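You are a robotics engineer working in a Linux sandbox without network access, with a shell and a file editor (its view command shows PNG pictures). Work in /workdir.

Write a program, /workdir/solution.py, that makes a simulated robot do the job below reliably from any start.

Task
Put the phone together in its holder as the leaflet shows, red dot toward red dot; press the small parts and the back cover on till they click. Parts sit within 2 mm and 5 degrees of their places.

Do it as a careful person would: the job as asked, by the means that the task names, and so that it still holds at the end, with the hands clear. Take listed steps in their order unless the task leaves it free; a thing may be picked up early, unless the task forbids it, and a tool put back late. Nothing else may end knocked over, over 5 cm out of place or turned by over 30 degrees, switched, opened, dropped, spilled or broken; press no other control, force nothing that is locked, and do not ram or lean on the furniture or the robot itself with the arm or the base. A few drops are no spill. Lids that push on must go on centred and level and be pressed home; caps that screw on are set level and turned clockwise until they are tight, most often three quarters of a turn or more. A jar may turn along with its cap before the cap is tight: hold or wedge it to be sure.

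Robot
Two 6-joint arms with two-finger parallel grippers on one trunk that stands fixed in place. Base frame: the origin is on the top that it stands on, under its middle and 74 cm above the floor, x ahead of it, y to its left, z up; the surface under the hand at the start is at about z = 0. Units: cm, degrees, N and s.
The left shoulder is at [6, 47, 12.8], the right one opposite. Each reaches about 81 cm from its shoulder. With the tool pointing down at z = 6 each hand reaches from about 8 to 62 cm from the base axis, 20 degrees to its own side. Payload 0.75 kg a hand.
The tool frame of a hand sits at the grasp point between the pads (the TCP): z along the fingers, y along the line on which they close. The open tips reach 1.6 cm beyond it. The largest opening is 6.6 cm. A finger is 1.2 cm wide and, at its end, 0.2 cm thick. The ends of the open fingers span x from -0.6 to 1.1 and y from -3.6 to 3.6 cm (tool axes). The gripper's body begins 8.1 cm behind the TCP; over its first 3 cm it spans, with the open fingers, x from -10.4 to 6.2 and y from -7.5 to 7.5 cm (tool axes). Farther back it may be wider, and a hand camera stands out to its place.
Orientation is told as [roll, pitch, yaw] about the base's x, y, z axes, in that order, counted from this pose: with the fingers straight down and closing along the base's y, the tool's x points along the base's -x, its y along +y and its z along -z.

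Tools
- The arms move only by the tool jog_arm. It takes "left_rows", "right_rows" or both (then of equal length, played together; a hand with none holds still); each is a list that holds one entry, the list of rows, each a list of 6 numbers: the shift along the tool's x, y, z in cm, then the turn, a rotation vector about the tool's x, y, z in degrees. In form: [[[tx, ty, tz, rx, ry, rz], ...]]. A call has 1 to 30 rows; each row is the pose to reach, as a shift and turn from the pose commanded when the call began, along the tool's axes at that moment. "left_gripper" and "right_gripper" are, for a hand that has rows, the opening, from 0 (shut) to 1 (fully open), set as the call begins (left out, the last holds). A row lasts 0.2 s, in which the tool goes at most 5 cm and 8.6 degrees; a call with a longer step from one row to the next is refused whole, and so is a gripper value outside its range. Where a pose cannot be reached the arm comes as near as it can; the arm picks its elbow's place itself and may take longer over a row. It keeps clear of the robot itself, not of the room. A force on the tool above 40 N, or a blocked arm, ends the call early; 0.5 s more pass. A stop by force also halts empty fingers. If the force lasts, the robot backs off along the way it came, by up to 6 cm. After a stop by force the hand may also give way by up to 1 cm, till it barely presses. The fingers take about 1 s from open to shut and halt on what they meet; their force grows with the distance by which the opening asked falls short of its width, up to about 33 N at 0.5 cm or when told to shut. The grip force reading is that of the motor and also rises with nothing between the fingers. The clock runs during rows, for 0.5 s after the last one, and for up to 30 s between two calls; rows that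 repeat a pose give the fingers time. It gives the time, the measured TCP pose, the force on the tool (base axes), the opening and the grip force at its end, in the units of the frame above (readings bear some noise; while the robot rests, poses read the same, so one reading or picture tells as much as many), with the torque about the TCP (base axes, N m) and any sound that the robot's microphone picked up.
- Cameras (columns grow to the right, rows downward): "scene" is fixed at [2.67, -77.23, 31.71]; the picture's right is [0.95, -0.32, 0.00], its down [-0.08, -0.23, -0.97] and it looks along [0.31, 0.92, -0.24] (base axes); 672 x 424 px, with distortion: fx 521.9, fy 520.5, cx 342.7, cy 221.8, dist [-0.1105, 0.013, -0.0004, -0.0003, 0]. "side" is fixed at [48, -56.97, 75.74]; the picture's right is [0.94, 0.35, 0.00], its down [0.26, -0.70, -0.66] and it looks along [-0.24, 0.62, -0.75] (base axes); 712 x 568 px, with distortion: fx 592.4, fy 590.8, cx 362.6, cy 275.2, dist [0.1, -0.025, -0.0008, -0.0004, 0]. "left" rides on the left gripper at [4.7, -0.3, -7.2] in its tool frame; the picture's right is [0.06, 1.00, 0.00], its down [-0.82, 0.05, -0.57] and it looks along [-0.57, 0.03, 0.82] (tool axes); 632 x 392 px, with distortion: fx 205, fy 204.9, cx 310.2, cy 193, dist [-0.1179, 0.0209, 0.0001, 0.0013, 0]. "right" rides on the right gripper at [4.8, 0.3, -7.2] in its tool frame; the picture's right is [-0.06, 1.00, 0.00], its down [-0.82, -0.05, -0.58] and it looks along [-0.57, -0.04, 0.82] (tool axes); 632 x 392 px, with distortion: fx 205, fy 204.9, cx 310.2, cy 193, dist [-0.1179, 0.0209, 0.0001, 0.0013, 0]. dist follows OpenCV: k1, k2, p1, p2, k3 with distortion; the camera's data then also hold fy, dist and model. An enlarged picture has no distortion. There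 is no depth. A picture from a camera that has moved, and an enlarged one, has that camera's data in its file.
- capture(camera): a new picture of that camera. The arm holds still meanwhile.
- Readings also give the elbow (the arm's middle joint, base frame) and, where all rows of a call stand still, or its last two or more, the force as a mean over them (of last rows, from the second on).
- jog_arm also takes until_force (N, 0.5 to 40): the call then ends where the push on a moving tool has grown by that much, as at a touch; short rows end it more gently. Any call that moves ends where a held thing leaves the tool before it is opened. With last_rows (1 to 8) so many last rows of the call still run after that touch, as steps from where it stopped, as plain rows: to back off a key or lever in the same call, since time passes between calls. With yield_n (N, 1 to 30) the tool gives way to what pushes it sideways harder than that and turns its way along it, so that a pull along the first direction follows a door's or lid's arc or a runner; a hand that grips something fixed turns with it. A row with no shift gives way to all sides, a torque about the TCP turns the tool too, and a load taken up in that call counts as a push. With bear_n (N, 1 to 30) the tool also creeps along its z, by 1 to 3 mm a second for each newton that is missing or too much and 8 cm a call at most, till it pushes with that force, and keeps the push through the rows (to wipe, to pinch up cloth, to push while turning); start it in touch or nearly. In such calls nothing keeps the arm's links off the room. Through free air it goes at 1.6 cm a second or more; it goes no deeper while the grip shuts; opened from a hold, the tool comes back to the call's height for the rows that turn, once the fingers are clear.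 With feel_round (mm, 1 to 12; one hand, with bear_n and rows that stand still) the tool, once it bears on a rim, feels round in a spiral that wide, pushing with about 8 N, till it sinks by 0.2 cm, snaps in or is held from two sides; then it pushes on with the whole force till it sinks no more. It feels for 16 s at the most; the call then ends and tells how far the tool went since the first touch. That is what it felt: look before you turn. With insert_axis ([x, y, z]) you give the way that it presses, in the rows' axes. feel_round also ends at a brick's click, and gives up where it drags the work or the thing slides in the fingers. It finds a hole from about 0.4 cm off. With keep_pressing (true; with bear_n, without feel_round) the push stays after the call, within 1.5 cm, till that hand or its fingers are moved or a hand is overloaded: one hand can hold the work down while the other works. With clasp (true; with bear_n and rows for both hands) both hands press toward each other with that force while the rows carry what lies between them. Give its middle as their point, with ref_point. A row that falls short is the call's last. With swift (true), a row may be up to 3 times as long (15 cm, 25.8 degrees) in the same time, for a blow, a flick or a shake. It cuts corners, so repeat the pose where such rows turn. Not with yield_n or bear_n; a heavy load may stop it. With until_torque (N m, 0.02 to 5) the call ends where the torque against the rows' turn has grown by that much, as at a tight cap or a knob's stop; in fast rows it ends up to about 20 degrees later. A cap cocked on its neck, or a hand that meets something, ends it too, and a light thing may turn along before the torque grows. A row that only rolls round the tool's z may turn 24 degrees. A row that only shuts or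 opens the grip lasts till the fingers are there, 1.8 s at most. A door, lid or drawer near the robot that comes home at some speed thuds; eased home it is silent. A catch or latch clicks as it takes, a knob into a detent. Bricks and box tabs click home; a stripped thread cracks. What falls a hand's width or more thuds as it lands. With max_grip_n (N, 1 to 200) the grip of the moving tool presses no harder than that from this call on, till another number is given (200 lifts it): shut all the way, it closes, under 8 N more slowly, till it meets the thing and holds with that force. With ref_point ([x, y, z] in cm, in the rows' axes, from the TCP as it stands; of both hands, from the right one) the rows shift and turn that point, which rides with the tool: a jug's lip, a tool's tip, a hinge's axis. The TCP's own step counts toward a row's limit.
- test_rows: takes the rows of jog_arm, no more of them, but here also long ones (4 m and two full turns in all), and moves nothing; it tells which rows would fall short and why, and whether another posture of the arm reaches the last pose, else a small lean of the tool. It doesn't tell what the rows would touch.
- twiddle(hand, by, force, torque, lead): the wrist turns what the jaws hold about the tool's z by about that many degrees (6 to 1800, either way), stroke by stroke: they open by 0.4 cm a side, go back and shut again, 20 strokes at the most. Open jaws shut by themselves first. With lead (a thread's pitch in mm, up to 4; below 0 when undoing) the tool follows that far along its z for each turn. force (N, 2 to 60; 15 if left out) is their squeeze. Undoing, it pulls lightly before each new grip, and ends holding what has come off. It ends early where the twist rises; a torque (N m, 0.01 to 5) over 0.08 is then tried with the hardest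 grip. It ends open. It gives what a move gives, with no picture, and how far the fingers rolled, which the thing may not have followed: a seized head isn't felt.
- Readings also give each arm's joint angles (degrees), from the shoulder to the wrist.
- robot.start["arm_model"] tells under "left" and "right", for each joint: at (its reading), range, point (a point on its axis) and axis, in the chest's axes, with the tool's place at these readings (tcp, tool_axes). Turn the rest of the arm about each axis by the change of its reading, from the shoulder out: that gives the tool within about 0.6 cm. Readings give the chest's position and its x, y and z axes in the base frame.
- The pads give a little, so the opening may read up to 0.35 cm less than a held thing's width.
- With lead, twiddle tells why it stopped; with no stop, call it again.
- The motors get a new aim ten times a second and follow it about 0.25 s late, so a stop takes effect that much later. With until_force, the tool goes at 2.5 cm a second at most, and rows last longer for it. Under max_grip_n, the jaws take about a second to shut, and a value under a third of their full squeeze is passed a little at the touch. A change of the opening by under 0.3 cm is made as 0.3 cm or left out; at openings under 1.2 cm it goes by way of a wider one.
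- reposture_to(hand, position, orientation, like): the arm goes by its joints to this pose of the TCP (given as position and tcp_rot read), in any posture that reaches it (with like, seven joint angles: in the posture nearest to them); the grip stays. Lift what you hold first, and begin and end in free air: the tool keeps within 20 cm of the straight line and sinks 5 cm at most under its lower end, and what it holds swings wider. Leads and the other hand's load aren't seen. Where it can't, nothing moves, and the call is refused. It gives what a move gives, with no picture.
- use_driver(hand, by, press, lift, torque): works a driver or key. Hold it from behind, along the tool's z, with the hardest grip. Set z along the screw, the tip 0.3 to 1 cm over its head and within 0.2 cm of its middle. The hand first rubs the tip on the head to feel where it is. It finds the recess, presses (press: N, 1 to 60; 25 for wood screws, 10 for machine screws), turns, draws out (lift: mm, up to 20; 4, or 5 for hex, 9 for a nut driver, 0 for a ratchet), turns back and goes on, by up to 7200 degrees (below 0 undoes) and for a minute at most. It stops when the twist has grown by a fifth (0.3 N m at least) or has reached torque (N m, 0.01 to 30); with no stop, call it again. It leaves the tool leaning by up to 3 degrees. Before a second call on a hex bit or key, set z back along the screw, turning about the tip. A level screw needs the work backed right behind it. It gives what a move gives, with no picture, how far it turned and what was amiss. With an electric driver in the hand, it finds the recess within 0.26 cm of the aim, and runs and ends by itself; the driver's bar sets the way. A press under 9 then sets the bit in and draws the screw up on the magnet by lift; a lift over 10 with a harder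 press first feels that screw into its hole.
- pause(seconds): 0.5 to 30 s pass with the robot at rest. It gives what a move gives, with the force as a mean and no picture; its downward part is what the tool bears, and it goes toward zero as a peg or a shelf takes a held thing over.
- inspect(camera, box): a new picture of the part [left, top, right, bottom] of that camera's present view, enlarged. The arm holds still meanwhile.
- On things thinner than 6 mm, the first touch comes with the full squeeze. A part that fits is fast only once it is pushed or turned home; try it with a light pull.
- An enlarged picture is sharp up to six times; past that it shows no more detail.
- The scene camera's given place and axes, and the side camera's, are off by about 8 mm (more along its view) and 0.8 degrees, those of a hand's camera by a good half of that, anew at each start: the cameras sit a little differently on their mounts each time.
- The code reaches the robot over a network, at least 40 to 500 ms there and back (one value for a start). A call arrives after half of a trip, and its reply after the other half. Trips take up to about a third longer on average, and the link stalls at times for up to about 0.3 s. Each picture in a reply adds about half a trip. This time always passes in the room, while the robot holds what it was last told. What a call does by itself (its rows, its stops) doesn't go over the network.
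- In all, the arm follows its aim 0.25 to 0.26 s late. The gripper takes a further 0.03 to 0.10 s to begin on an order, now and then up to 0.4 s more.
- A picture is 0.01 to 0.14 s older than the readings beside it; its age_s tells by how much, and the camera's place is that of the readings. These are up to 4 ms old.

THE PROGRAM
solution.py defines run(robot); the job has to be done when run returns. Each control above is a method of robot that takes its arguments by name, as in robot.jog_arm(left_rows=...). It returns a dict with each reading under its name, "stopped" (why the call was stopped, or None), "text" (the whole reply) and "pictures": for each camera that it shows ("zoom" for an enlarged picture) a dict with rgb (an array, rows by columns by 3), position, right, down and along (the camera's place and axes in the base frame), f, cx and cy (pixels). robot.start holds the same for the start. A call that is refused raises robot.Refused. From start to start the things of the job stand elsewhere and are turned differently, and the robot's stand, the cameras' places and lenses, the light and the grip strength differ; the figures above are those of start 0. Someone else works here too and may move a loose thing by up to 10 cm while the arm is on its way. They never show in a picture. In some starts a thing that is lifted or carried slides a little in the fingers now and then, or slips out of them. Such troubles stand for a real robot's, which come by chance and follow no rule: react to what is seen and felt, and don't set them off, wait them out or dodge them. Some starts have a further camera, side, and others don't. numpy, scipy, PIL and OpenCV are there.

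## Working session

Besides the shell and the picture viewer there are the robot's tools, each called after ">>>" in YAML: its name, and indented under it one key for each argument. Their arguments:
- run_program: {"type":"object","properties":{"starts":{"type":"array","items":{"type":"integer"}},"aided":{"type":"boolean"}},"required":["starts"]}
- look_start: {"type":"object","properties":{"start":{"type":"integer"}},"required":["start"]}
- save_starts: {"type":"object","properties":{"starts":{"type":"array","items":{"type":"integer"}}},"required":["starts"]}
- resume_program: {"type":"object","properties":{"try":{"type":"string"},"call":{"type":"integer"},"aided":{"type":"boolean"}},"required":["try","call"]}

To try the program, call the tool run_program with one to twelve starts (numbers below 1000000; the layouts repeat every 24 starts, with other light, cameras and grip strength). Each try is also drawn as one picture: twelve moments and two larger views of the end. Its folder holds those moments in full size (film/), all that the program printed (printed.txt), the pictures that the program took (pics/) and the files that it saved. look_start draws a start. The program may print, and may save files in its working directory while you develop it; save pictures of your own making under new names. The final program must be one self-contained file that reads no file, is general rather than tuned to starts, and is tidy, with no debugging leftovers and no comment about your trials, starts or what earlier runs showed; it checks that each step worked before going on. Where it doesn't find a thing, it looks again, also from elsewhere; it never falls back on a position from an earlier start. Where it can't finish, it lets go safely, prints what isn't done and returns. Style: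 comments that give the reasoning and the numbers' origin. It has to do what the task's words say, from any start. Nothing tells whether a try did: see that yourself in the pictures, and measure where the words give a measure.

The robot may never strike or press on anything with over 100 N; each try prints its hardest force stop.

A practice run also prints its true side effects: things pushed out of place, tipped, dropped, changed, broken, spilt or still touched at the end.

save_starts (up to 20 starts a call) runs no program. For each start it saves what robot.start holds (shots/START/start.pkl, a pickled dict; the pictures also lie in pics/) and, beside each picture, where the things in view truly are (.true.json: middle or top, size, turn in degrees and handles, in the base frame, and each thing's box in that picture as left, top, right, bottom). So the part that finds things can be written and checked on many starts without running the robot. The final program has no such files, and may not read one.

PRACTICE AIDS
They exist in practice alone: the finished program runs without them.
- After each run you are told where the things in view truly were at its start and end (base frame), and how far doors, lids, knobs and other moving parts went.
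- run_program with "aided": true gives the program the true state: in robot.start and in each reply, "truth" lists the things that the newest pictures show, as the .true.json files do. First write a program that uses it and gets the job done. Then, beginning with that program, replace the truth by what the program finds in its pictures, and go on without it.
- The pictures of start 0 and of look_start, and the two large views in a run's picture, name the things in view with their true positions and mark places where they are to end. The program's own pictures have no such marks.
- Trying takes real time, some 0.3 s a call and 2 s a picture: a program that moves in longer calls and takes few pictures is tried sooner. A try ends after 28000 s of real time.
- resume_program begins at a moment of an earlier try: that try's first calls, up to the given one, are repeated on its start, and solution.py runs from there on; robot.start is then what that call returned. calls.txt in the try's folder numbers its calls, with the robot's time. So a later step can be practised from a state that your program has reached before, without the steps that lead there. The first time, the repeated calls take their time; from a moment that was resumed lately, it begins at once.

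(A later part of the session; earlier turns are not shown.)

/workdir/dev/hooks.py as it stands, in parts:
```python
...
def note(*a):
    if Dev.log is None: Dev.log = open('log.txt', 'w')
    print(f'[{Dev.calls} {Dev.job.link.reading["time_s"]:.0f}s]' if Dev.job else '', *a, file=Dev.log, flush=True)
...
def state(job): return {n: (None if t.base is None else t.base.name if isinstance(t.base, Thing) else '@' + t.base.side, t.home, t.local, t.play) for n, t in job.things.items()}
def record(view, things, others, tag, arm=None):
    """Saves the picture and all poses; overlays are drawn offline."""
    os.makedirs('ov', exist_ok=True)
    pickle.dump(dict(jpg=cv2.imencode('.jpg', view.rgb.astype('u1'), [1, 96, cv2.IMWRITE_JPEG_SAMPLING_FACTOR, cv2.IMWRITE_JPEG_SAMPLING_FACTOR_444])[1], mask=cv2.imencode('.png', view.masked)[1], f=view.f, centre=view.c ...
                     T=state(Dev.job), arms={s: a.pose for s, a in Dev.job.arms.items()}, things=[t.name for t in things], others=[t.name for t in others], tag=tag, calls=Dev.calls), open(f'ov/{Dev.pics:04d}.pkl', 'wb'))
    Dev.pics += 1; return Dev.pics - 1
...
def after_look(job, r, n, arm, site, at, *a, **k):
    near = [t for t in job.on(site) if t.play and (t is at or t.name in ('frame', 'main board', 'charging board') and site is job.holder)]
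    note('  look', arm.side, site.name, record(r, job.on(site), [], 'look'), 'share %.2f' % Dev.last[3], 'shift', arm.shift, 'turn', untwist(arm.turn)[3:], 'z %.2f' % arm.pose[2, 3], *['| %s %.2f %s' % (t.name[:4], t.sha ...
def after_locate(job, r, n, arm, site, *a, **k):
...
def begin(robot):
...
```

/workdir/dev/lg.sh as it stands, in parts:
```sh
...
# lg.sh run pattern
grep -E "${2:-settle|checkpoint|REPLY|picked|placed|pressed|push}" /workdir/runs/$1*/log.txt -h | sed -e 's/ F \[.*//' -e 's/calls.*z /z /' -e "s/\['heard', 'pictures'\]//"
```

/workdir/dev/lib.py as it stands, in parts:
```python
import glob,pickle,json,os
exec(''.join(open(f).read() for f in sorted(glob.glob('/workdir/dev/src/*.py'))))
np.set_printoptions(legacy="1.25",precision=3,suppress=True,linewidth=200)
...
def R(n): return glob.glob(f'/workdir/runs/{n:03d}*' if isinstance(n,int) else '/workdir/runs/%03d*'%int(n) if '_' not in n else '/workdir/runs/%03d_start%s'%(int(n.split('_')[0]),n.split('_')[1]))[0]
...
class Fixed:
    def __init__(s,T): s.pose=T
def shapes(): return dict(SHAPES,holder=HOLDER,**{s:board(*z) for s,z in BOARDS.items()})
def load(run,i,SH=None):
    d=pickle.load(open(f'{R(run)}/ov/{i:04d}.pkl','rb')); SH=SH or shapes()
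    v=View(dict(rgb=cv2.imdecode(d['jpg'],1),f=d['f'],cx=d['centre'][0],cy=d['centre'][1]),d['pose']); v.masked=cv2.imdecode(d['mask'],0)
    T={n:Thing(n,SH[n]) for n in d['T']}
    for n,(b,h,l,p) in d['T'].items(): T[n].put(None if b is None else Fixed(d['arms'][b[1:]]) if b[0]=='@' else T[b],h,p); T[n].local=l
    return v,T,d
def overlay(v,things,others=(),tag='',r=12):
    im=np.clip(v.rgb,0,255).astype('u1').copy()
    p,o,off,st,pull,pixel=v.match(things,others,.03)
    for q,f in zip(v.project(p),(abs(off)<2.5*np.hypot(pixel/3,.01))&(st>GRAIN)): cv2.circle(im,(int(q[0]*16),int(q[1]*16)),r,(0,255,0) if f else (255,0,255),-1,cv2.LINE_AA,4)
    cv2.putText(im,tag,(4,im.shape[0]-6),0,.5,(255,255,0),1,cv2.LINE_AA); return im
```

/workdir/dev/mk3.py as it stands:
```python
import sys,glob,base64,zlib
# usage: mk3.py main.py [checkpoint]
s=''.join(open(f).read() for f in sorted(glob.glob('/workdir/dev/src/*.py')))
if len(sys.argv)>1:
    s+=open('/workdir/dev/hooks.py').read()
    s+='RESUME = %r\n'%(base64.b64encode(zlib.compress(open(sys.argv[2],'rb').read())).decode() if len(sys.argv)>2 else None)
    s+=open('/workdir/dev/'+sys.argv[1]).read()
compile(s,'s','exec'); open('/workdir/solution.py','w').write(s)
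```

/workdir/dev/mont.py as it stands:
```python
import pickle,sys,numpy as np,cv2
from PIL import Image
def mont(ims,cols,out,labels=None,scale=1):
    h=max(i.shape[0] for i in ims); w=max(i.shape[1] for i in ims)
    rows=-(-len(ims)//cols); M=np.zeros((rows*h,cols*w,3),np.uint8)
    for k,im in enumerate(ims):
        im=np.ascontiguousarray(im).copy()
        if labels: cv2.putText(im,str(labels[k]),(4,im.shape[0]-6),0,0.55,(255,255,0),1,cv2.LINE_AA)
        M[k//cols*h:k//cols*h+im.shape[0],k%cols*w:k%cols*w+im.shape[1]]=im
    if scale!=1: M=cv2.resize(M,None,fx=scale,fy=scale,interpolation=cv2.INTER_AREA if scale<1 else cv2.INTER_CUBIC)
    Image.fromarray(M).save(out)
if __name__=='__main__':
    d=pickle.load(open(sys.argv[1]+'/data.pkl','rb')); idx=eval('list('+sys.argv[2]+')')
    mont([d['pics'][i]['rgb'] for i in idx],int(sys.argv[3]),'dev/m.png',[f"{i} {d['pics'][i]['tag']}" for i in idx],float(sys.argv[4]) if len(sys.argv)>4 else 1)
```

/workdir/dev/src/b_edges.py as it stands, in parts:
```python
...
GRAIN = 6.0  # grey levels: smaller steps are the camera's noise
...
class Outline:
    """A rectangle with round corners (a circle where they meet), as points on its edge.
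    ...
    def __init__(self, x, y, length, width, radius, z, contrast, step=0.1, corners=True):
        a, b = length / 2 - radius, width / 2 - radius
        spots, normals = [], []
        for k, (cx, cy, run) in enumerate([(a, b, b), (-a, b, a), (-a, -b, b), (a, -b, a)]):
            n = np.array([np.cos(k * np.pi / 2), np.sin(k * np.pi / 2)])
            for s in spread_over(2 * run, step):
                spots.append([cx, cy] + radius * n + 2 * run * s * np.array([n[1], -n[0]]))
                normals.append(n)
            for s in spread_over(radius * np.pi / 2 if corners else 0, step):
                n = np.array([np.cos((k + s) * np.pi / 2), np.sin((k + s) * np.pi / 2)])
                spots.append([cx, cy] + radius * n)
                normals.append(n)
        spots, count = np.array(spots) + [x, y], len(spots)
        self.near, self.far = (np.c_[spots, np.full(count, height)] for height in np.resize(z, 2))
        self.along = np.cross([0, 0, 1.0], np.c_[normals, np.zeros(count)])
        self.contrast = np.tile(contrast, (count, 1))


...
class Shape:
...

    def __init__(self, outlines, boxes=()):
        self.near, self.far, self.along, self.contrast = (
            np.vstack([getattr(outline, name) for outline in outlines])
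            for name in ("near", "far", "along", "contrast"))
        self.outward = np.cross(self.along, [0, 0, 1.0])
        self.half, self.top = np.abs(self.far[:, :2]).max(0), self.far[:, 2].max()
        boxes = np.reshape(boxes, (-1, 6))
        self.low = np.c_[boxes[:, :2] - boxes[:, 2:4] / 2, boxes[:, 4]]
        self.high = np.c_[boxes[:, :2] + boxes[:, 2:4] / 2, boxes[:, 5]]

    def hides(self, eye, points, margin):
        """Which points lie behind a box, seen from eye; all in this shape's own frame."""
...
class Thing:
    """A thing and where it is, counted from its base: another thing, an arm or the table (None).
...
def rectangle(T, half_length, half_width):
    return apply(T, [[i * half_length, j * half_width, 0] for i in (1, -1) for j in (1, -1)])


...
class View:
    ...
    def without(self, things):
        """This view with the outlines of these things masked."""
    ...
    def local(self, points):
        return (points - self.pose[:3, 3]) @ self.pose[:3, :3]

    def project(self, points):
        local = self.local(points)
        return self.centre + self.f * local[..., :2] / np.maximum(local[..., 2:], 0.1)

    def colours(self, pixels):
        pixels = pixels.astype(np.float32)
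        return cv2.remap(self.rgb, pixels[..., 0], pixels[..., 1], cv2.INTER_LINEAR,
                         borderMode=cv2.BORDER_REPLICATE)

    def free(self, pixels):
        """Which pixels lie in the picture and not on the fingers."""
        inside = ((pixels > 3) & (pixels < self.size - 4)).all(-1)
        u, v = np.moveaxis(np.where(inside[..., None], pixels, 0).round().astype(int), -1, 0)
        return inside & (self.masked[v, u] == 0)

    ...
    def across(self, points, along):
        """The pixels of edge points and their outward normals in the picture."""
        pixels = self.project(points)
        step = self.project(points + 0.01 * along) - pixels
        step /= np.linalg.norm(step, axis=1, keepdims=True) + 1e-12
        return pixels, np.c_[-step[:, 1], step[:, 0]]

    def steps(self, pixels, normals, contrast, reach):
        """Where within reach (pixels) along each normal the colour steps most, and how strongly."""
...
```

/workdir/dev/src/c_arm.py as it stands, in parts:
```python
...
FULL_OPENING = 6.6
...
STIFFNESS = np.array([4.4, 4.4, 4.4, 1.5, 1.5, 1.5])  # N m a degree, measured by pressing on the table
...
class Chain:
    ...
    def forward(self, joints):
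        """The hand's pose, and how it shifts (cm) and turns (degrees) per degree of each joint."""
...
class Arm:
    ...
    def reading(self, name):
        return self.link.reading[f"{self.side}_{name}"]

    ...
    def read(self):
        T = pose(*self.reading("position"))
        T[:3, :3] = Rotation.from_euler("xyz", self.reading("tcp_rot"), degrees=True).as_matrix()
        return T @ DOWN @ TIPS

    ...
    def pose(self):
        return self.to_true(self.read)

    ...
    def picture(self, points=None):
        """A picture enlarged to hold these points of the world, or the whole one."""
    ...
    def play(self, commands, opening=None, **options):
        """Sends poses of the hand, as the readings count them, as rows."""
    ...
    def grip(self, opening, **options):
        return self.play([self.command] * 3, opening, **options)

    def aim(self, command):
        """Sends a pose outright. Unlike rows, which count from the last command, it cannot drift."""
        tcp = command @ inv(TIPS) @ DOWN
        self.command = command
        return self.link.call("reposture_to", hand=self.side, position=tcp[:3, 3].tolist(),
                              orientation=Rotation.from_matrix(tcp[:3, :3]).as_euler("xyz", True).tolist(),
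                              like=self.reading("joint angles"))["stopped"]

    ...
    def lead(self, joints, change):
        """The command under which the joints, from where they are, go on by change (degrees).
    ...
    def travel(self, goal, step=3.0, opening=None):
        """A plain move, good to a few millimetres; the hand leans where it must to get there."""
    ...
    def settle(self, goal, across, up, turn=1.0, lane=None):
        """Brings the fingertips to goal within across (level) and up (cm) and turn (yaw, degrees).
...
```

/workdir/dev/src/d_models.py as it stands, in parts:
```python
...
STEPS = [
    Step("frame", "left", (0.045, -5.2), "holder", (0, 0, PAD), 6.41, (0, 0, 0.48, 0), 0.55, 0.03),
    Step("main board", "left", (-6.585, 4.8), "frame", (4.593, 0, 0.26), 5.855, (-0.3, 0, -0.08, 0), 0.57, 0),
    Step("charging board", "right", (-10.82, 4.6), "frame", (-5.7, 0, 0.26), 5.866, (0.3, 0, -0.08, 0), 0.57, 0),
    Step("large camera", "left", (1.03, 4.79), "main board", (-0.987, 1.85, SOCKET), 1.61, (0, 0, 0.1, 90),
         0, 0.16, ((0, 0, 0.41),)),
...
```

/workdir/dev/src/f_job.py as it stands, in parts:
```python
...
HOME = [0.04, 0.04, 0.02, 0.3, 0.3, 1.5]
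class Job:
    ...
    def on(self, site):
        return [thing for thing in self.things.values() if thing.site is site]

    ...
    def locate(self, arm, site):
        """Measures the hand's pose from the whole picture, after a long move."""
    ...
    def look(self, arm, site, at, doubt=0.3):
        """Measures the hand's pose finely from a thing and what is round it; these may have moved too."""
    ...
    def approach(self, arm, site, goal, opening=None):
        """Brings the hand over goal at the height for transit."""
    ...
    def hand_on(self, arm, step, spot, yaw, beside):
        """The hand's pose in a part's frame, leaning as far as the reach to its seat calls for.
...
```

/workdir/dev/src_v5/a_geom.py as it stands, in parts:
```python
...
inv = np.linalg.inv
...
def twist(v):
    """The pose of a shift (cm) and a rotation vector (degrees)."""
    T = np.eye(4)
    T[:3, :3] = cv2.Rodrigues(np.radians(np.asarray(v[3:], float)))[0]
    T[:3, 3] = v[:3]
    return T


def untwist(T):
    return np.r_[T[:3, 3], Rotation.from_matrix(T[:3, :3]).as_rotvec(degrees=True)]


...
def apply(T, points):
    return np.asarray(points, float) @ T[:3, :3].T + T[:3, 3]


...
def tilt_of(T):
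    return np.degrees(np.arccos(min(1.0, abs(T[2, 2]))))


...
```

View /workdir/dev/m.png

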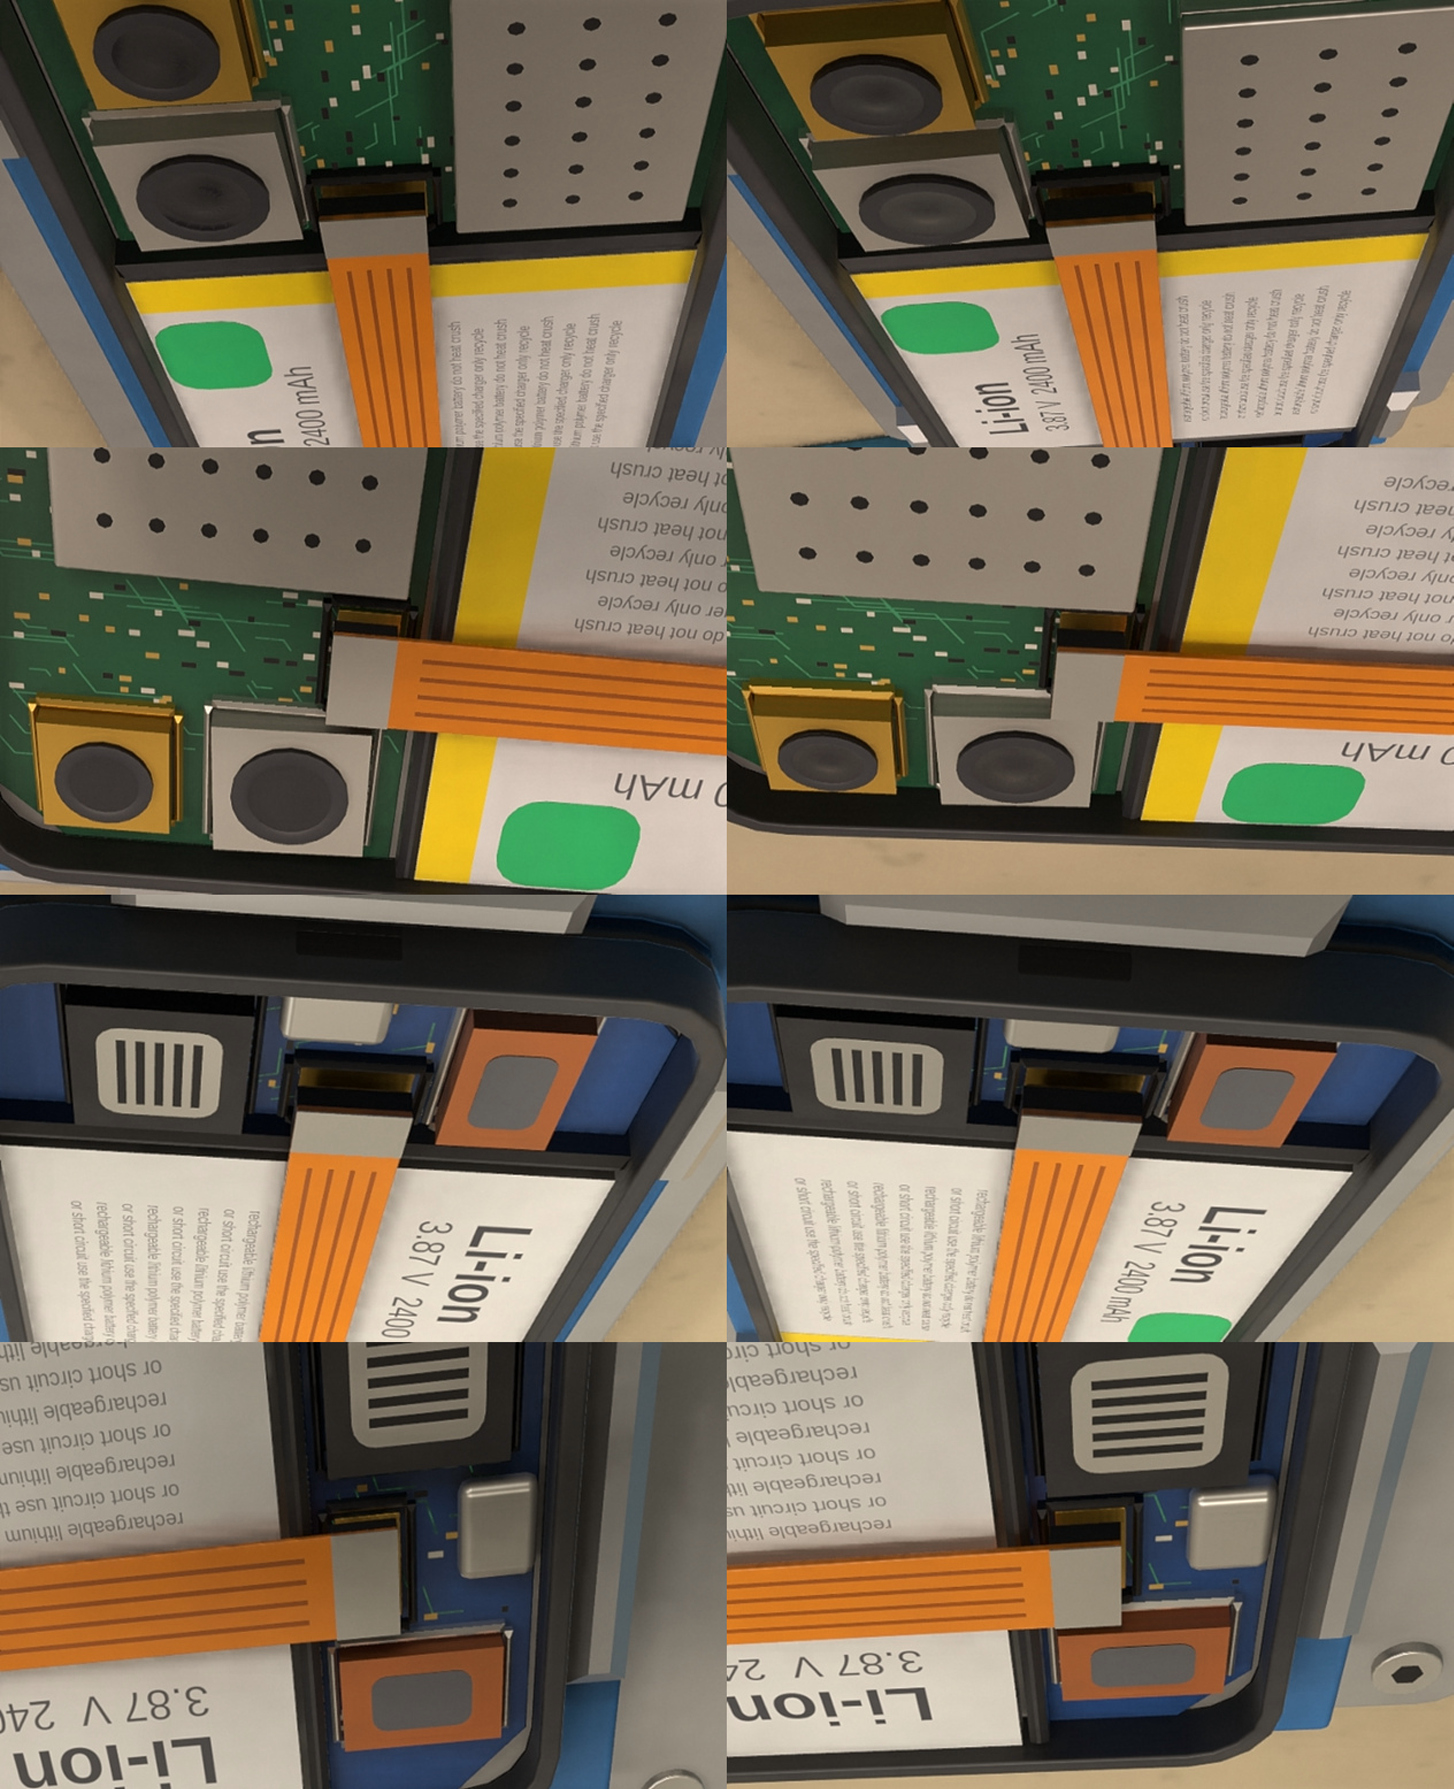

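```bash
cd /workdir/dev; cat > ba.py <<'E'
"""Offline bundle adjustment: view poses, thing poses (per group) and outline parameters."""
import glob,pickle,os,sys
src=''.join(open(f).read() for f in sorted(glob.glob('/workdir/dev/src/*.py')))
src=src.replace("        a, b = length / 2 - radius, width / 2 - radius\n","        self.p=np.array([x,y,length,width,radius,*np.resize(z,2)],float); self.k=(contrast,step,corners); self.single=np.size(z)==1; self.round=length==width==2*radius\n        a, b = length / 2 - radius, width / 2 - radius\n")
src=src.replace("    def __init__(self, outlines, boxes=()):\n","    def __init__(self, outlines, boxes=()):\n        self.outlines,self.boxes=outlines,boxes\n")
exec(src)
exec(open('/workdir/dev/lib.py').read().split('\n',2)[2])
import scipy.sparse as sp, scipy.sparse.linalg as spl
SH=shapes()
def rebuild(shape):
    outs=[]
    for o in shape.outlines:
        p=o.p; n=Outline(*p[:4],min(p[4],p[2]/2,p[3]/2),p[5:],*o.k); n.p=p; n.single=o.single; n.round=o.round; n.p0=getattr(o,'p0',p.copy()); outs.append(n)
    shape.__init__(outs,shape.boxes)
def match(v,things,reach):
    eye=v.pose[:3,3]; out=[]
    for t in things:
        s,T=t.shape,t.pose
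        oi=np.concatenate([np.full(len(o.far),i) for i,o in enumerate(s.outlines)])
        facing=((apply(inv(T),eye)-s.far)*s.outward).sum(1)>0
        loc=np.where(facing[:,None],s.near,s.far); P=apply(T,loc); keep=v.free(v.project(P))&(v.local(P)[:,2]>2)
        for u in things:
            b=inv(u.pose); keep[keep]=~u.shape.hides(apply(b,eye),apply(b,P[keep]),np.full(keep.sum(),0.03*(u is not t)))
        if not keep.any(): continue
        P=P[keep]; px,nr=v.across(P,s.along[keep]@T[:3,:3].T); L=v.local(P); pixel=L[:,2]/v.f
        off,st=v.steps(px,nr,s.contrast[keep],np.clip(reach/pixel,2,40))
        pull=np.c_[nr,-(nr*L[:,:2]).sum(1)/L[:,2]]@v.pose[:3,:3].T
        out.append(dict(t=t,P=P,loc=loc[keep],facing=facing[keep],oi=oi[keep],off=off*pixel,st=st,pull=pull,pixel=pixel,n=s.outward[keep]))
    return out
def adjust(obs,reaches,freeshape=(),prior_shape=0.05,verbose=True):
    """obs: list of (view, things). Things carry .sig (6 sigmas or None) and absolute poses."""
    things=list({id(t):t for v,ts in obs for t in ts}.values())
    for t in things: t.T0=getattr(t,'T0',t.local.copy())
    for n in freeshape: rebuild(SH[n])
    for reach in reaches:
        idx={};N=0;pri=[];cur=[]
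        for v,_ in obs: idx[id(v)]=N;N+=6; pri+=[1,1,1,3,3,3]; cur+=[0]*6
        for t in things:
            if t.sig is not None: idx[id(t)]=N;N+=6; pri+=list(t.sig); cur+=list(untwist(inv(t.T0)@t.local))
        for n in freeshape:
            for o in SH[n].outlines:
                idx[id(o)]=N;N+=7; s=np.full(7,prior_shape); 
                if getattr(o,'p0')[4]==0 or o.round: s[4]=1e-5
                if o.single: s[6]=1e-5
                if o.round: s[3]=1e-5
                if n=='holder' and o is SH[n].outlines[0]: s[[0,1,6]]=1e-5
                elif o.p0[0]==0 and o.p0[1]==0: s[:2]=0.003
                pri+=list(s); d=o.p-o.p0; d[s<1e-4]=0; cur+=list(d)
        rows=[];cols=[];vals=[];r=[];tr=[];sc=[];M=0;stat=[]
        def put(c,J):
            rows.append(np.repeat(np.arange(M,M+len(J)),J.shape[1])); cols.append((np.reshape(c,(-1,1))+np.arange(J.shape[1])+np.zeros((len(J),1),int)).ravel()); vals.append(J.ravel())
        for v,ts in obs:
            for m in match(v,ts,reach):
                t=m['t'];pull=m['pull'];P=m['P']
                def J(T): return np.c_[pull@T[:3,:3],np.radians(np.cross(P-T[:3,3],pull))@T[:3,:3]]
                put(idx[id(v)],-J(v.pose))
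                if t.sig is not None: put(idx[id(t)],J(t.pose))
                if t.name in freeshape:
                    pl=pull@t.pose[:3,:3]; O=t.shape.outlines; p=np.array([o.p for o in O])[m['oi']]; single=np.array([o.single for o in O])[m['oi']]; rnd=np.array([o.round for o in O])[m['oi']]
                    sg=np.sign(m['loc'][:,:2]-p[:,:2]); n=m['n'][:,:2]; pn=(pl[:,:2]*n).sum(1)
                    Jo=np.c_[pl[:,0],pl[:,1],np.where(rnd,pn/2,pl[:,0]*sg[:,0]/2*(abs(n[:,0])>1e-6)),pl[:,1]*sg[:,1]/2*(abs(n[:,1])>1e-6)*~rnd,pn*(1-abs(n).sum(1))*~rnd,pl[:,2]*(m['facing']|single),pl[:,2]*(~m['facing']&~single)]
                    put(np.array([idx[id(o)] for o in O])[m['oi']],Jo)
                s=np.hypot(m['pixel']/3,.008); r.append(m['off']); sc.append(s); tr.append(np.clip((m['st']-GRAIN)/(3*GRAIN),0,1)/(16*s**2+(reach/4)**2)); stat.append((t,m['oi'],M,m['st'])); M+=len(P)
        J=sp.csr_matrix((np.concatenate(vals),(np.concatenate(rows),np.concatenate(cols))),(M,N)); r,tr,sc=map(np.concatenate,(r,tr,sc))
        Pm=sp.diags(1/np.square(pri)); x=np.zeros(N); cur=np.array(cur)
        for w in reach*np.geomspace(1.5,.35,4):
            W=tr*np.maximum(0,1-((r-J@x)/np.maximum(w,3*sc))**2)**2
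            H=(J.T@sp.diags(W)@J+Pm).tocsc(); x=spl.spsolve(H,J.T@(W*r)-Pm@cur)
        for v,_ in obs: v.pose=v.pose@twist(x[idx[id(v)]:][:6])
        for t in things:
            if t.sig is not None: t.local=t.local@twist(x[idx[id(t)]:][:6])
        for n in freeshape:
            for o in SH[n].outlines:
                o.p=o.p+x[idx[id(o)]:][:7]
                if o.single: o.p[6]=o.p[5]
                if o.round: o.p[3]=o.p[2]; o.p[4]=o.p[2]/2
            rebuild(SH[n])
        res=r-J@x; good=(abs(res)<2.5*sc)
        if verbose: print('reach',reach,'points',M,'good %.3f'%good.mean(),'rms %.4f'%res[good].std())
    S={}
    for t,oi,M,st in stat:
        for i in np.unique(oi): k=oi==i; S.setdefault((t.name,i),[]).append(np.c_[res[M:M+len(oi)][k],(good[M:M+len(oi)]&(st>GRAIN))[k]])
    return {k:np.vstack(v) for k,v in S.items()}
def group(run,ids,site='holder',sig=(0.15,0.15,0.15,1.5,1.5,2)):
    """Views that show one unchanged state."""
    obs=[];ts=None
    for i in ids:
        v,T,d=load(run,i,SH)
        if ts is None:
            ts=[]
            for t in T.values():
                if t.site is T[site]:
                    u=Thing(t.name,t.shape,None,t.pose.copy()); u.sig=None if t is T[site] else sig; ts.append(u)
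        v=v.without([t for t in T.values() if not isinstance(t.site,Thing)])
        obs.append((v,ts))
    return obs
def report(S,names):
    for n in names:
        for i,o in enumerate(SH[n].outlines):
            a=S.get((n,i),np.zeros((1,2))); print(n,i,np.round(o.p,3),'was',np.round(getattr(o,'p0',o.p),3)[np.abs(getattr(o,'p0',o.p)-o.p)>.012],'n',len(a),'share %.2f'%a[:,1].mean())
E
cat > b1.py <<'E'
from ba import *
ids=[i for i in range(40) if i not in (0,3,6,9,12,15,18,21,24,27,30,31,34,37)]
obs=group('066',ids); adjust(obs,(.15,.12,.1,.07,.05,.04,.03,.03))
T={t.name:t for t in obs[0][1]}
base={s.name:s.seat for s in STEPS}
for n,t in T.items():
    if n!='holder': print(n,'in',base[n],untwist(inv(T[base[n]].pose)@t.pose),'in frame',(inv(T['frame'].pose)@t.pose)[:3,3])
pickle.dump([(v.pose,) for v,_ in obs],open('/tmp/x.pkl','wb'))
from mont import mont
mont([overlay(obs[i][0],obs[i][1]) for i in (3,5,11,13,17,19,23,25)],2,'m.png',None,1.2)
E
time python3 b1.py
```

```text
reach 0.15 points 25729 good 0.793 rms 0.0077
reach 0.12 points 25616 good 0.829 rms 0.0070
reach 0.1 points 25551 good 0.856 rms 0.0070
reach 0.07 points 25540 good 0.884 rms 0.0068
reach 0.05 points 25559 good 0.902 rms 0.0068
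reach 0.04 points 25563 good 0.910 rms 0.0068
reach 0.03 points 25581 good 0.918 rms 0.0069
reach 0.03 points 25593 good 0.918 rms 0.0068
frame in holder [ 0.066  0.028  2.058 -0.131  0.144  0.045] in frame [-0.  0.  0.]
main board in frame [ 4.623 -0.03   0.253  0.185  0.226 -0.009] in frame [ 4.623 -0.03   0.253]
charging board in frame [-5.734  0.002  0.234 -0.164 -0.95   0.049] in frame [-5.734  0.002  0.234]
large camera in main board [-0.986  1.849  0.097 -0.207 -0.351  1.728] in frame [3.637 1.818 0.36 ]
small camera in main board [ 0.914  1.847  0.105 -0.182 -0.359 -0.364] in frame [5.537 1.817 0.361]
shield in main board [-0.341 -1.601  0.253 -0.208 -0.319 -0.217] in frame [ 4.283 -1.632  0.503]
vibration motor in charging board [0.135 1.596 0.127 0.344 0.935 0.233] in frame [-5.603  1.598  0.359]
loudspeaker in charging board [ 0.131 -1.434  0.109  0.145  0.977 -0.387] in frame [-5.604 -1.432  0.35 ]
battery in frame [-1.064 -0.015  0.259  0.029 -0.077 -0.02 ] in frame [-1.064 -0.015  0.259]
connector strip in frame [-1.029  0.276  0.784  0.012 -0.037  0.05 ] in frame [-1.029  0.276  0.784]
real	0m6.360s
user	0m6.336s
sys	0m0.138s
```

View /workdir/dev/m.png

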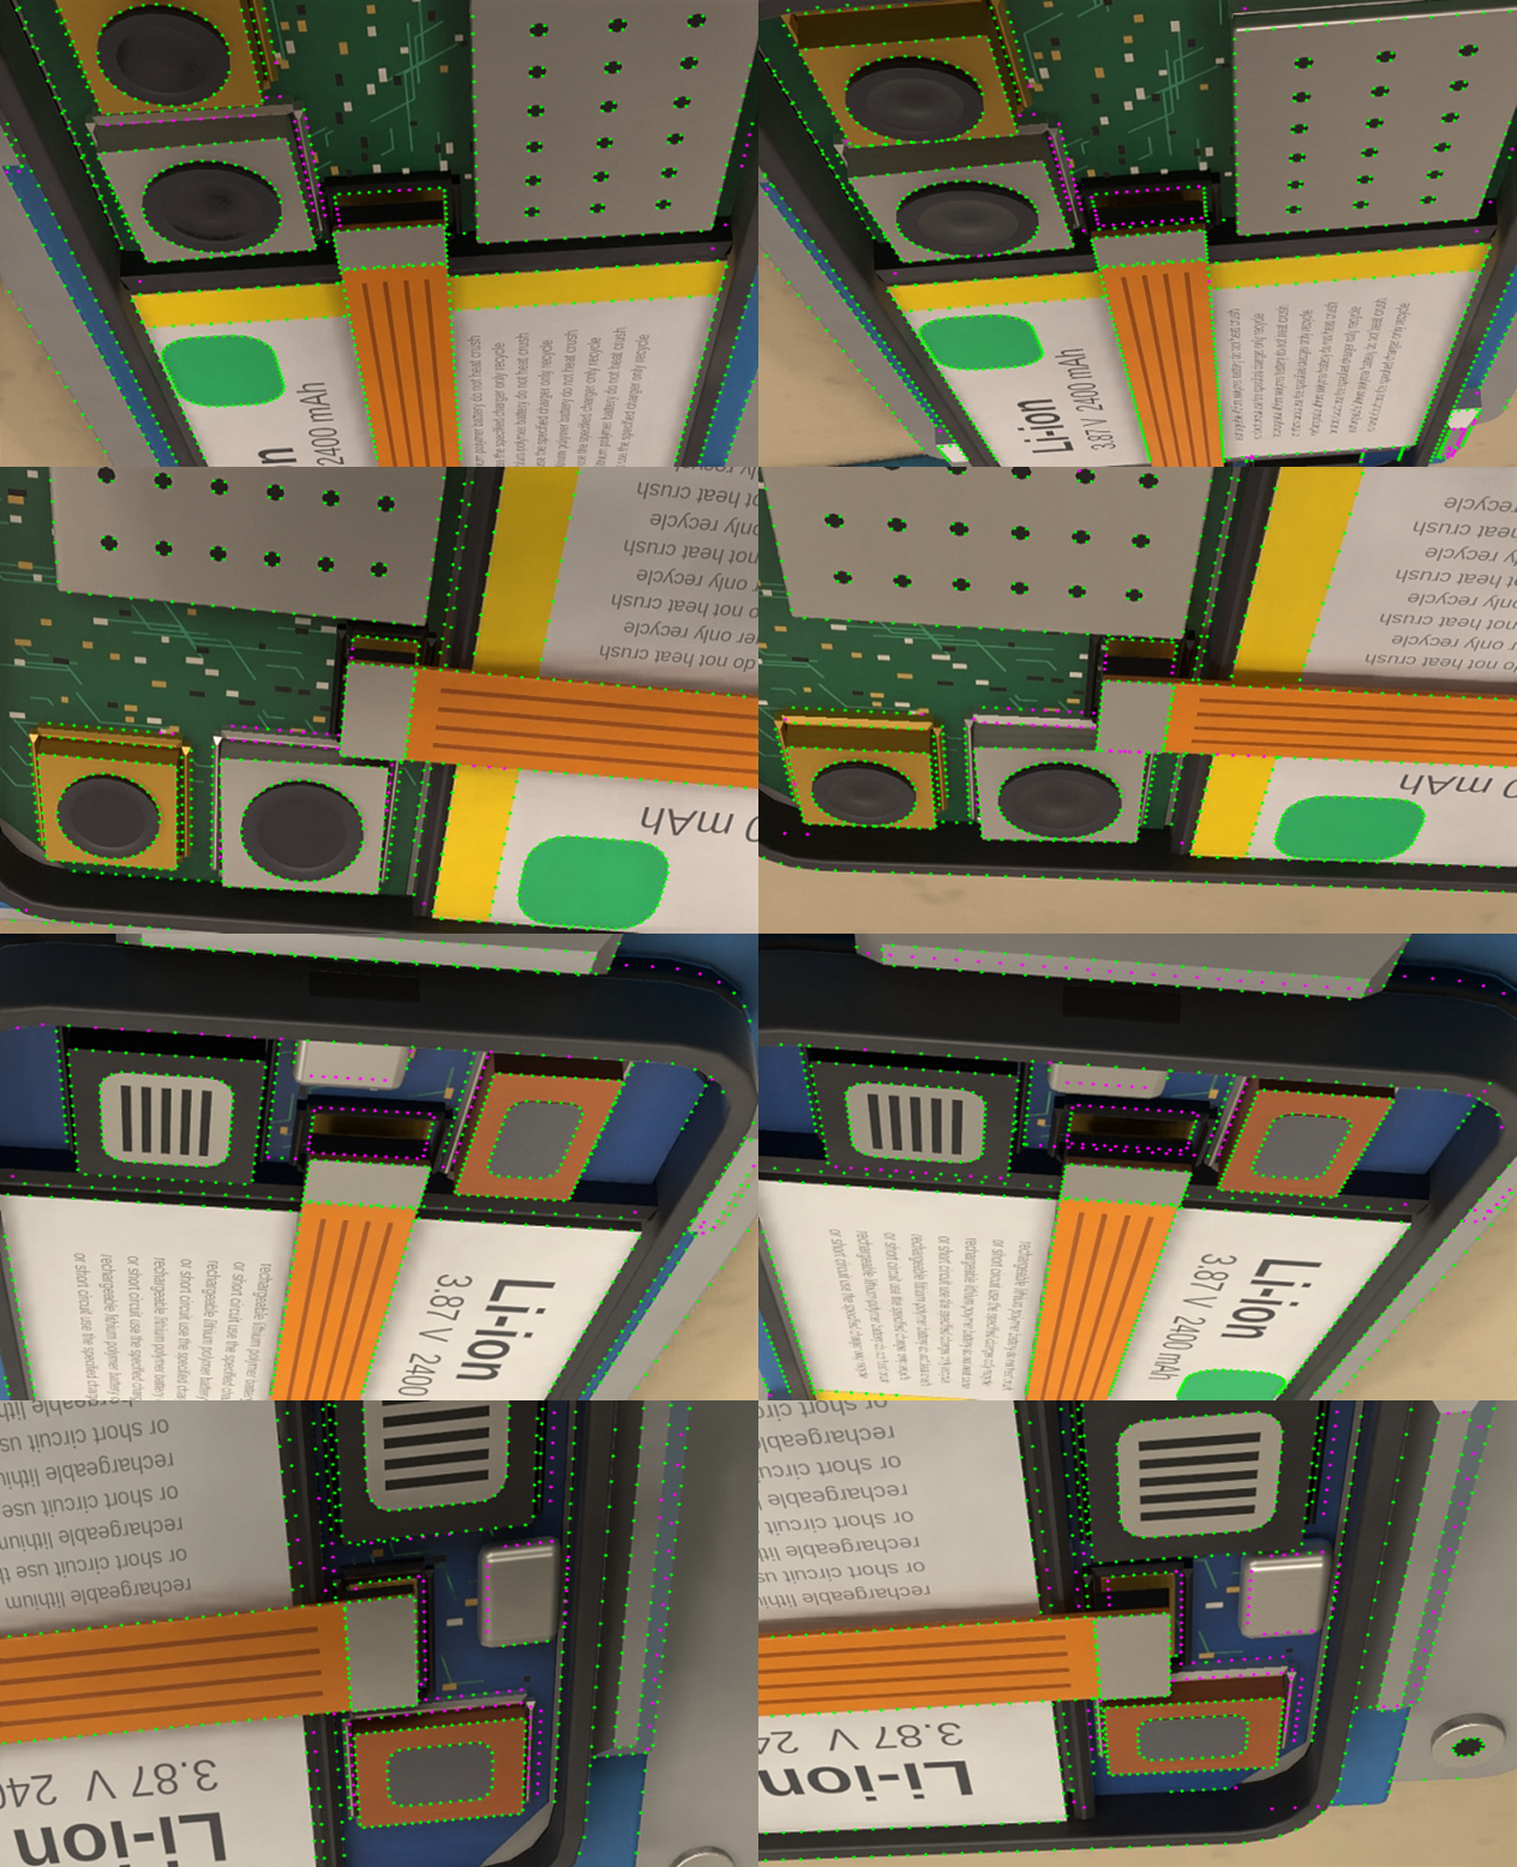

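```bash
cd /workdir/dev; python3 - <<'E'
from lib import *
import re
for run in ('052','054','057','058','063','064','065'):
    L=open(R(run)+'/log.txt').read().split('\n')
    for k,l in enumerate(L):
        if 'push' in l:
            prev=[x for x in L[:k] if '  look' in x][-1]; i=int(re.search(r'holder (\d+) share',prev).group(1)); side=prev.split()[3]
            v,T,d=load(run,i); H=d['arms'][side]; low=apply(H,[[.5,0,0],[-.5,0,0]]); low=low[low[:,2].argmin()]-H[:3,3]
            p0=np.array(re.search(r'from \[(.*?)\]',l).group(1).split(),float); tr=np.array([x.replace('|',' ').split() for x in re.findall(r'\((.*?)\)',l)],float)
            c=apply(inv(T['frame'].pose),p0+low+tr[:,:3]/100)
            print(run,side,'lean %.0f'%tilt_of(H),l.split()[3],'xy',c[0,:2].round(2),'z|N',' '.join('%.2f|%d'%(z,f) for z,f in zip(c[:,2],tr[:,3])))
E
```

```text
052 left lean 0 True xy [3.43 1.35] z|N 0.86|3 0.84|6 0.81|10 0.71|16 0.83|0
052 left lean 1 True xy [4.91 1.7 ] z|N 0.84|5 0.82|6 0.79|9 0.71|14 0.74|0
054 right lean 0 True xy [ 4.31 -2.04] z|N 0.67|5 0.66|8 0.63|10 0.60|13 0.53|17 0.78|-1
054 right lean 28 True xy [-5.48  1.54] z|N 0.75|6 0.72|10 0.71|12 0.68|13 0.92|0
054 right lean 24 True xy [-5.46 -1.45] z|N 0.81|4 0.75|11 0.73|10 0.69|13 0.76|-1
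058 right lean 4 False xy [3.11 0.21] z|N 0.70|4 0.69|9 0.67|14 0.67|13 0.66|17 0.65|22 0.66|26 0.66|25 0.65|31 0.65|36 0.71|2
058 right lean 24 False xy [-5.09  0.39] z|N 0.70|9 0.70|8 0.68|10 0.67|15 0.67|19 0.67|18 0.66|25 0.66|26 0.65|28 0.65|30 0.74|-1
058 right lean 11 True xy [0.02 0.01] z|N 1.14|4 1.12|8 1.10|14 1.10|14 1.09|16 1.08|19 1.00|21 1.19|0
063 right lean 4 False xy [3.11 0.27] z|N 0.70|9 0.70|7 0.69|11 0.68|13 0.68|16 0.67|20 0.66|22 0.65|25 0.65|29 0.65|33 0.90|-1
063 right lean 25 False xy [-5.04  0.23] z|N 0.75|6 0.72|11 0.72|10 0.71|14 0.70|17 0.68|22 0.68|26 0.67|29 0.66|30 0.66|34 0.78|0
064 right lean 15 False xy [-0.93  0.24] z|N 0.77|3 0.74|6 0.73|11 0.72|16 0.72|17 0.71|18 0.71|22 0.70|29 0.69|30 0.69|31 0.79|0
065 right lean 14 False xy [-1.04  0.34] z|N 0.80|6 0.75|8 0.74|11 0.71|14 0.71|18 0.70|22 0.70|21 0.69|24 0.68|32 0.68|33 0.83|1
065 right lean 4 False xy [3.25 0.17] z|N 0.67|5 0.66|11 0.66|11 0.65|16 0.64|18 0.64|21 0.63|25 0.63|26 0.62|32 0.62|27 0.68|1
065 right lean 25 False xy [-5.    0.27] z|N 0.73|7 0.72|10 0.72|13 0.71|14 0.70|17 0.69|20 0.69|21 0.68|28 0.67|28 0.67|31 0.78|-1
065 right lean 10 False xy [0.99 0.27] z|N 0.73|5 0.73|7 0.72|10 0.71|15 0.70|18 0.70|19 0.69|25 0.69|26 0.68|26 0.68|32 0.74|3
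065 right lean 20 False xy [-2.99  0.3 ] z|N 0.75|6 0.73|7 0.71|11 0.70|13 0.69|16 0.69|19 0.69|23 0.69|22 0.68|28 0.68|30 0.81|-1
```

```bash
cd /workdir/dev; cat >> b1.py <<'E'
S=T['connector strip'].pose; ims=[]
def rect(v,O,U,W,n=400):
    a,b=np.meshgrid(np.linspace(-.8,.8,640),np.linspace(.15,-.65,320)); P=apply(S,np.array(O)+a[...,None]*U+b[...,None]*W)
    im=(255*(v.colours(v.project(P))/255)**.55).astype('u1').copy()
    for z in np.arange(.1,-.65,-.1): y=int((.15-z)*400); cv2.line(im,(0,y),(25,y),(255,0,0),1); cv2.line(im,(300,y),(310,y),(255,0,0),1); cv2.putText(im,'%.1f'%z,(26,y+4),0,.4,(255,0,0))
    return im
X,Y,Z=np.eye(3)
for i,O,U in ((3,[4.367,0,0],Y),(5,[4.367,0,0],Y),(13,[4.06,-.505,0],X),(17,[-4.367,0,0],Y),(19,[-4.367,0,0],Y),(25,[-4.06,-.505,0],X)): ims.append(rect(obs[i][0],O,U,Z))
mont(ims,2,'m.png',None,1.2)
E
python3 b1.py >/dev/null
```

```text
(no output)
```

View /workdir/dev/m.png

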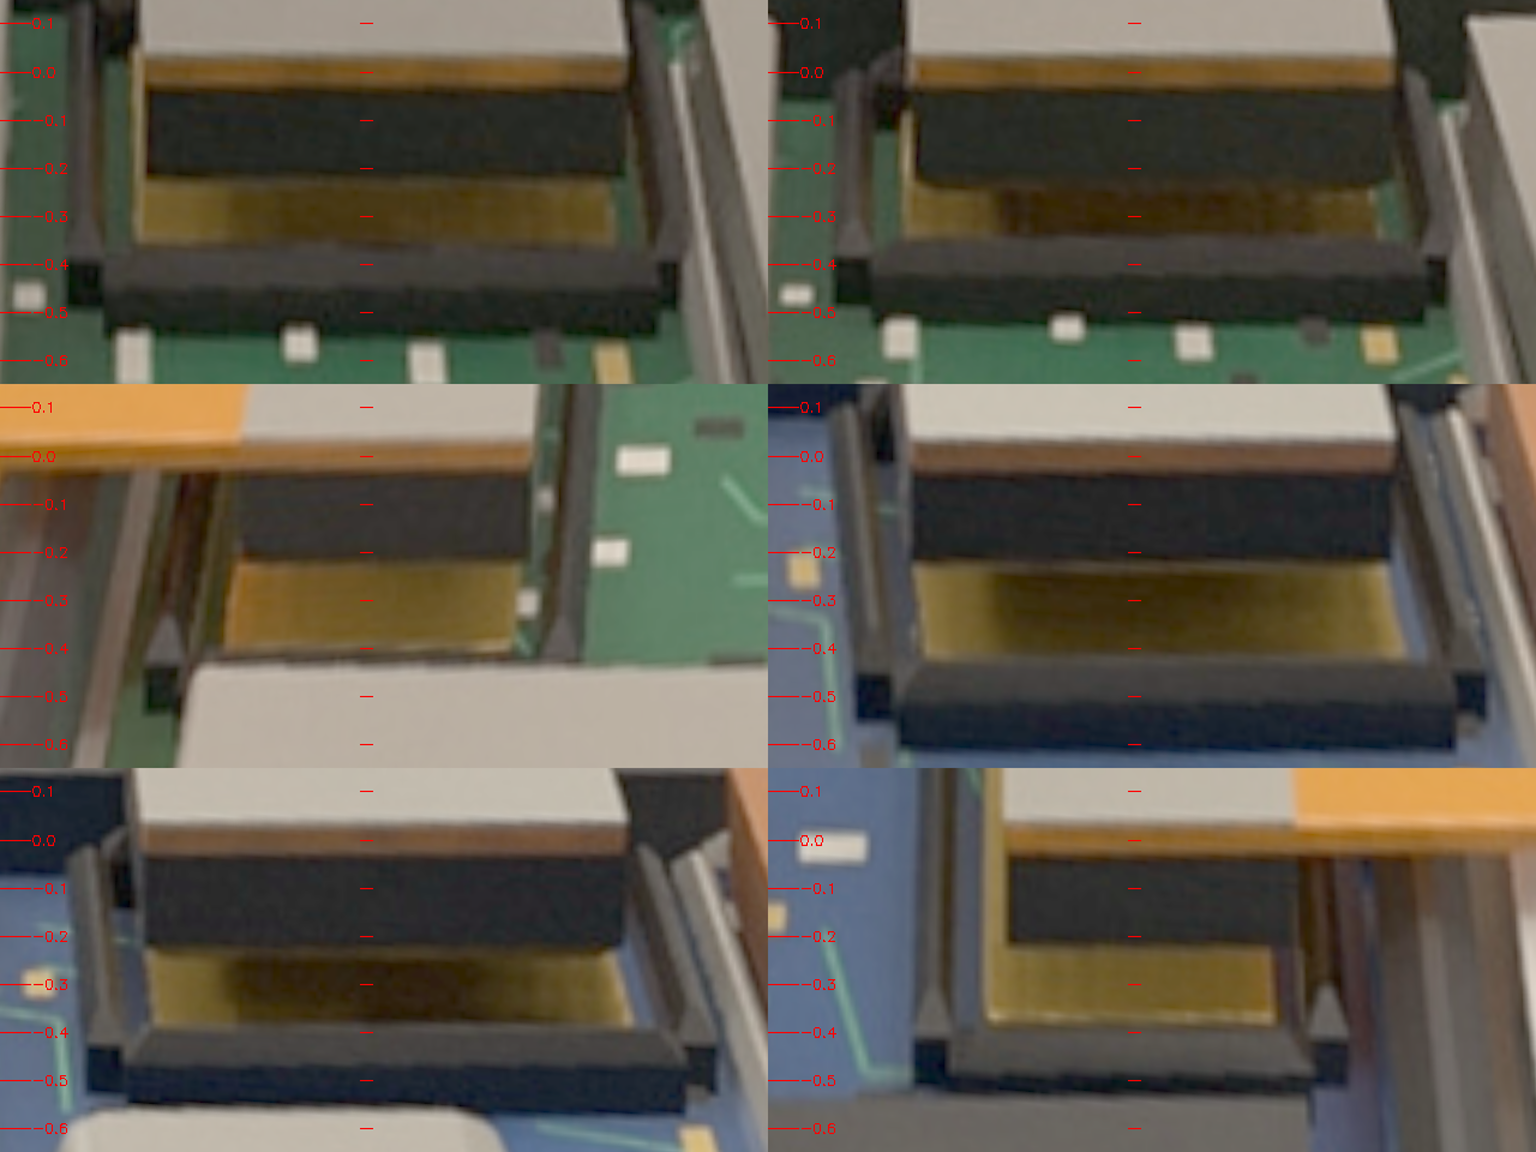

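```bash
cd /workdir/dev; cat > r2.py <<'E'
def run(robot):
    job=begin(robot); h=job.holder; F=job.things['frame'].pose; part=job.things['connector strip']; step=STEPS[9]
    a,b=job.arms['right'],job.arms['left']
    part.put(job.things['frame'],pose(-1.03,0.276,0.79),HOME)
    job.approach(b,h,F@pose(-4.06,0,4,0),FULL_OPENING)
    b.travel(part.pose@pose(-4.06)@pose(-1,0,2.8)@twist([0,0,0,0,-15,0]),1.5); job.locate(b,h)
    b.travel(part.pose@pose(-4.06)@pose(-2,0,2.8)@twist([0,0,0,0,-35,0]),1.5); job.locate(b,h)
    b.travel(part.pose@pose(-4.06)@pose(-4,0,3.3)@twist([0,0,0,0,-48,0]),1.5); job.locate(b,h); job.look(b,h,part)
    def shots(tag):
        for arm,x in ((a,4.06),(b,-4.06)): note('shot',tag,record(arm.picture(rectangle(part.pose@pose(x),1,1)),job.on(h),[],tag),a.pose[:3,3],a.reading('contact_force'))
    for spot in ((0,0,0.025),(0,-1.5,0.62-0.79)):
        hand=job.hand_on(a,step,spot,0,0)
        a.travel(pose(z=3)@part.pose@hand,2); a.aim(a.command); job.locate(a,h); a.travel(pose(z=1.2)@part.pose@hand,1); job.look(a,h,part)
        goal=part.pose@hand; a.grip(0,max_grip_n=15); a.settle(pose(z=0.5)@goal,0.1,0.15); a.settle(pose(z=0.1)@goal,0.07,0.08,lane=0.1)
        shots('free'); joints=a.joints; share=-np.degrees(a.chain.forward(joints)[1][2])/100/STIFFNESS
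        for f in (1,2,3,4,6,8,11,15,20,25,30,35,38):
            st=a.play([a.chain.forward(a.lead(joints,f*share))[0]]*3)
            low=apply(inv(F)@a.pose,[[.6,0,0],[-.6,0,0]]); note('  f',f,low[low[:,2].argmin()].round(3),a.reading('contact_force'),st)
            if f in (4,15,35): shots('f%d'%f)
            if st: break
        a.travel(pose(z=2)@goal,0.7); a.grip(FULL_OPENING); shots('after')
E
python3 mk3.py r2.py ../runs/064_start0/cp_1067.pkl
```

```text
(no output)
```

>>> resume_program:
  try: "064_start0"
  call: 1067

```text
start 0: the program ran to its end; ended at 1887 s after 106 calls; force stops 0; side effects: none; picture: runs/067_start0/film.png
truly, at the start (base frame, cm): phone frame middle [28.1, 29.3, 1.8], turned -79.0 degrees; main board middle [36.6, 37.7, 1.5], turned -79.0 degrees; charging board middle [33.8, -10.2, 1.6], turned -84.0 degrees; phone battery middle [25.6, -30.5, 1.6], turned -84.0 degrees; large camera middle [38.1, 30.3, 1.6], turned -79.0 degrees; small camera middle [39.1, 24.8, 1.6], turned -79.0 degrees; loudspeaker middle [32.0, -15.8, 1.6], turned -84.0 degrees; vibration motor middle [36.8, -15.3, 1.6], turned -84.0 degrees; board shield middle [37.8, -25.9, 1.4], turned -84.0 degrees; connector strip middle [33.0, -26.3, 1.3], turned -84.0 degrees; back cover middle [24.2, -16.8, 1.5], turned -84.0 degrees; blue parts board middle [30.3, -21.4, 0.7], turned -84.0 degrees; blue parts board middle [33.2, 30.4, 0.7], turned -79.0 degrees; leaflet middle [62.0, 4.0, 13.3], turned -87.0 degrees
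truly, at the end (base frame, cm): phone frame middle [28.9, 8.5, 2.4], turned -90.0 degrees; main board middle [28.8, 3.8, 2.4], turned -90.0 degrees; charging board middle [28.9, 14.1, 2.4], turned -90.0 degrees; phone battery middle [28.8, 9.5, 2.5], turned -90.0 degrees; large camera middle [30.7, 4.8, 2.6], turned -88.0 degrees; small camera middle [30.7, 2.9, 2.6], turned -90.0 degrees; loudspeaker middle [27.4, 14.0, 2.5], turned -90.0 degrees; vibration motor middle [30.5, 14.0, 2.5], turned -90.0 degrees; board shield middle [27.2, 4.2, 2.5], turned -90.0 degrees; connector strip middle [29.1, 9.5, 2.7], turned -90.0 degrees; back cover middle [24.1, -16.8, 1.5], turned -85.0 degrees; blue parts board middle [33.2, 30.4, 0.7], turned -79.0 degrees; blue parts board middle [30.2, -21.5, 0.7], turned -85.0 degrees; leaflet middle [62.0, 4.0, 13.3], turned -87.0 degrees
```

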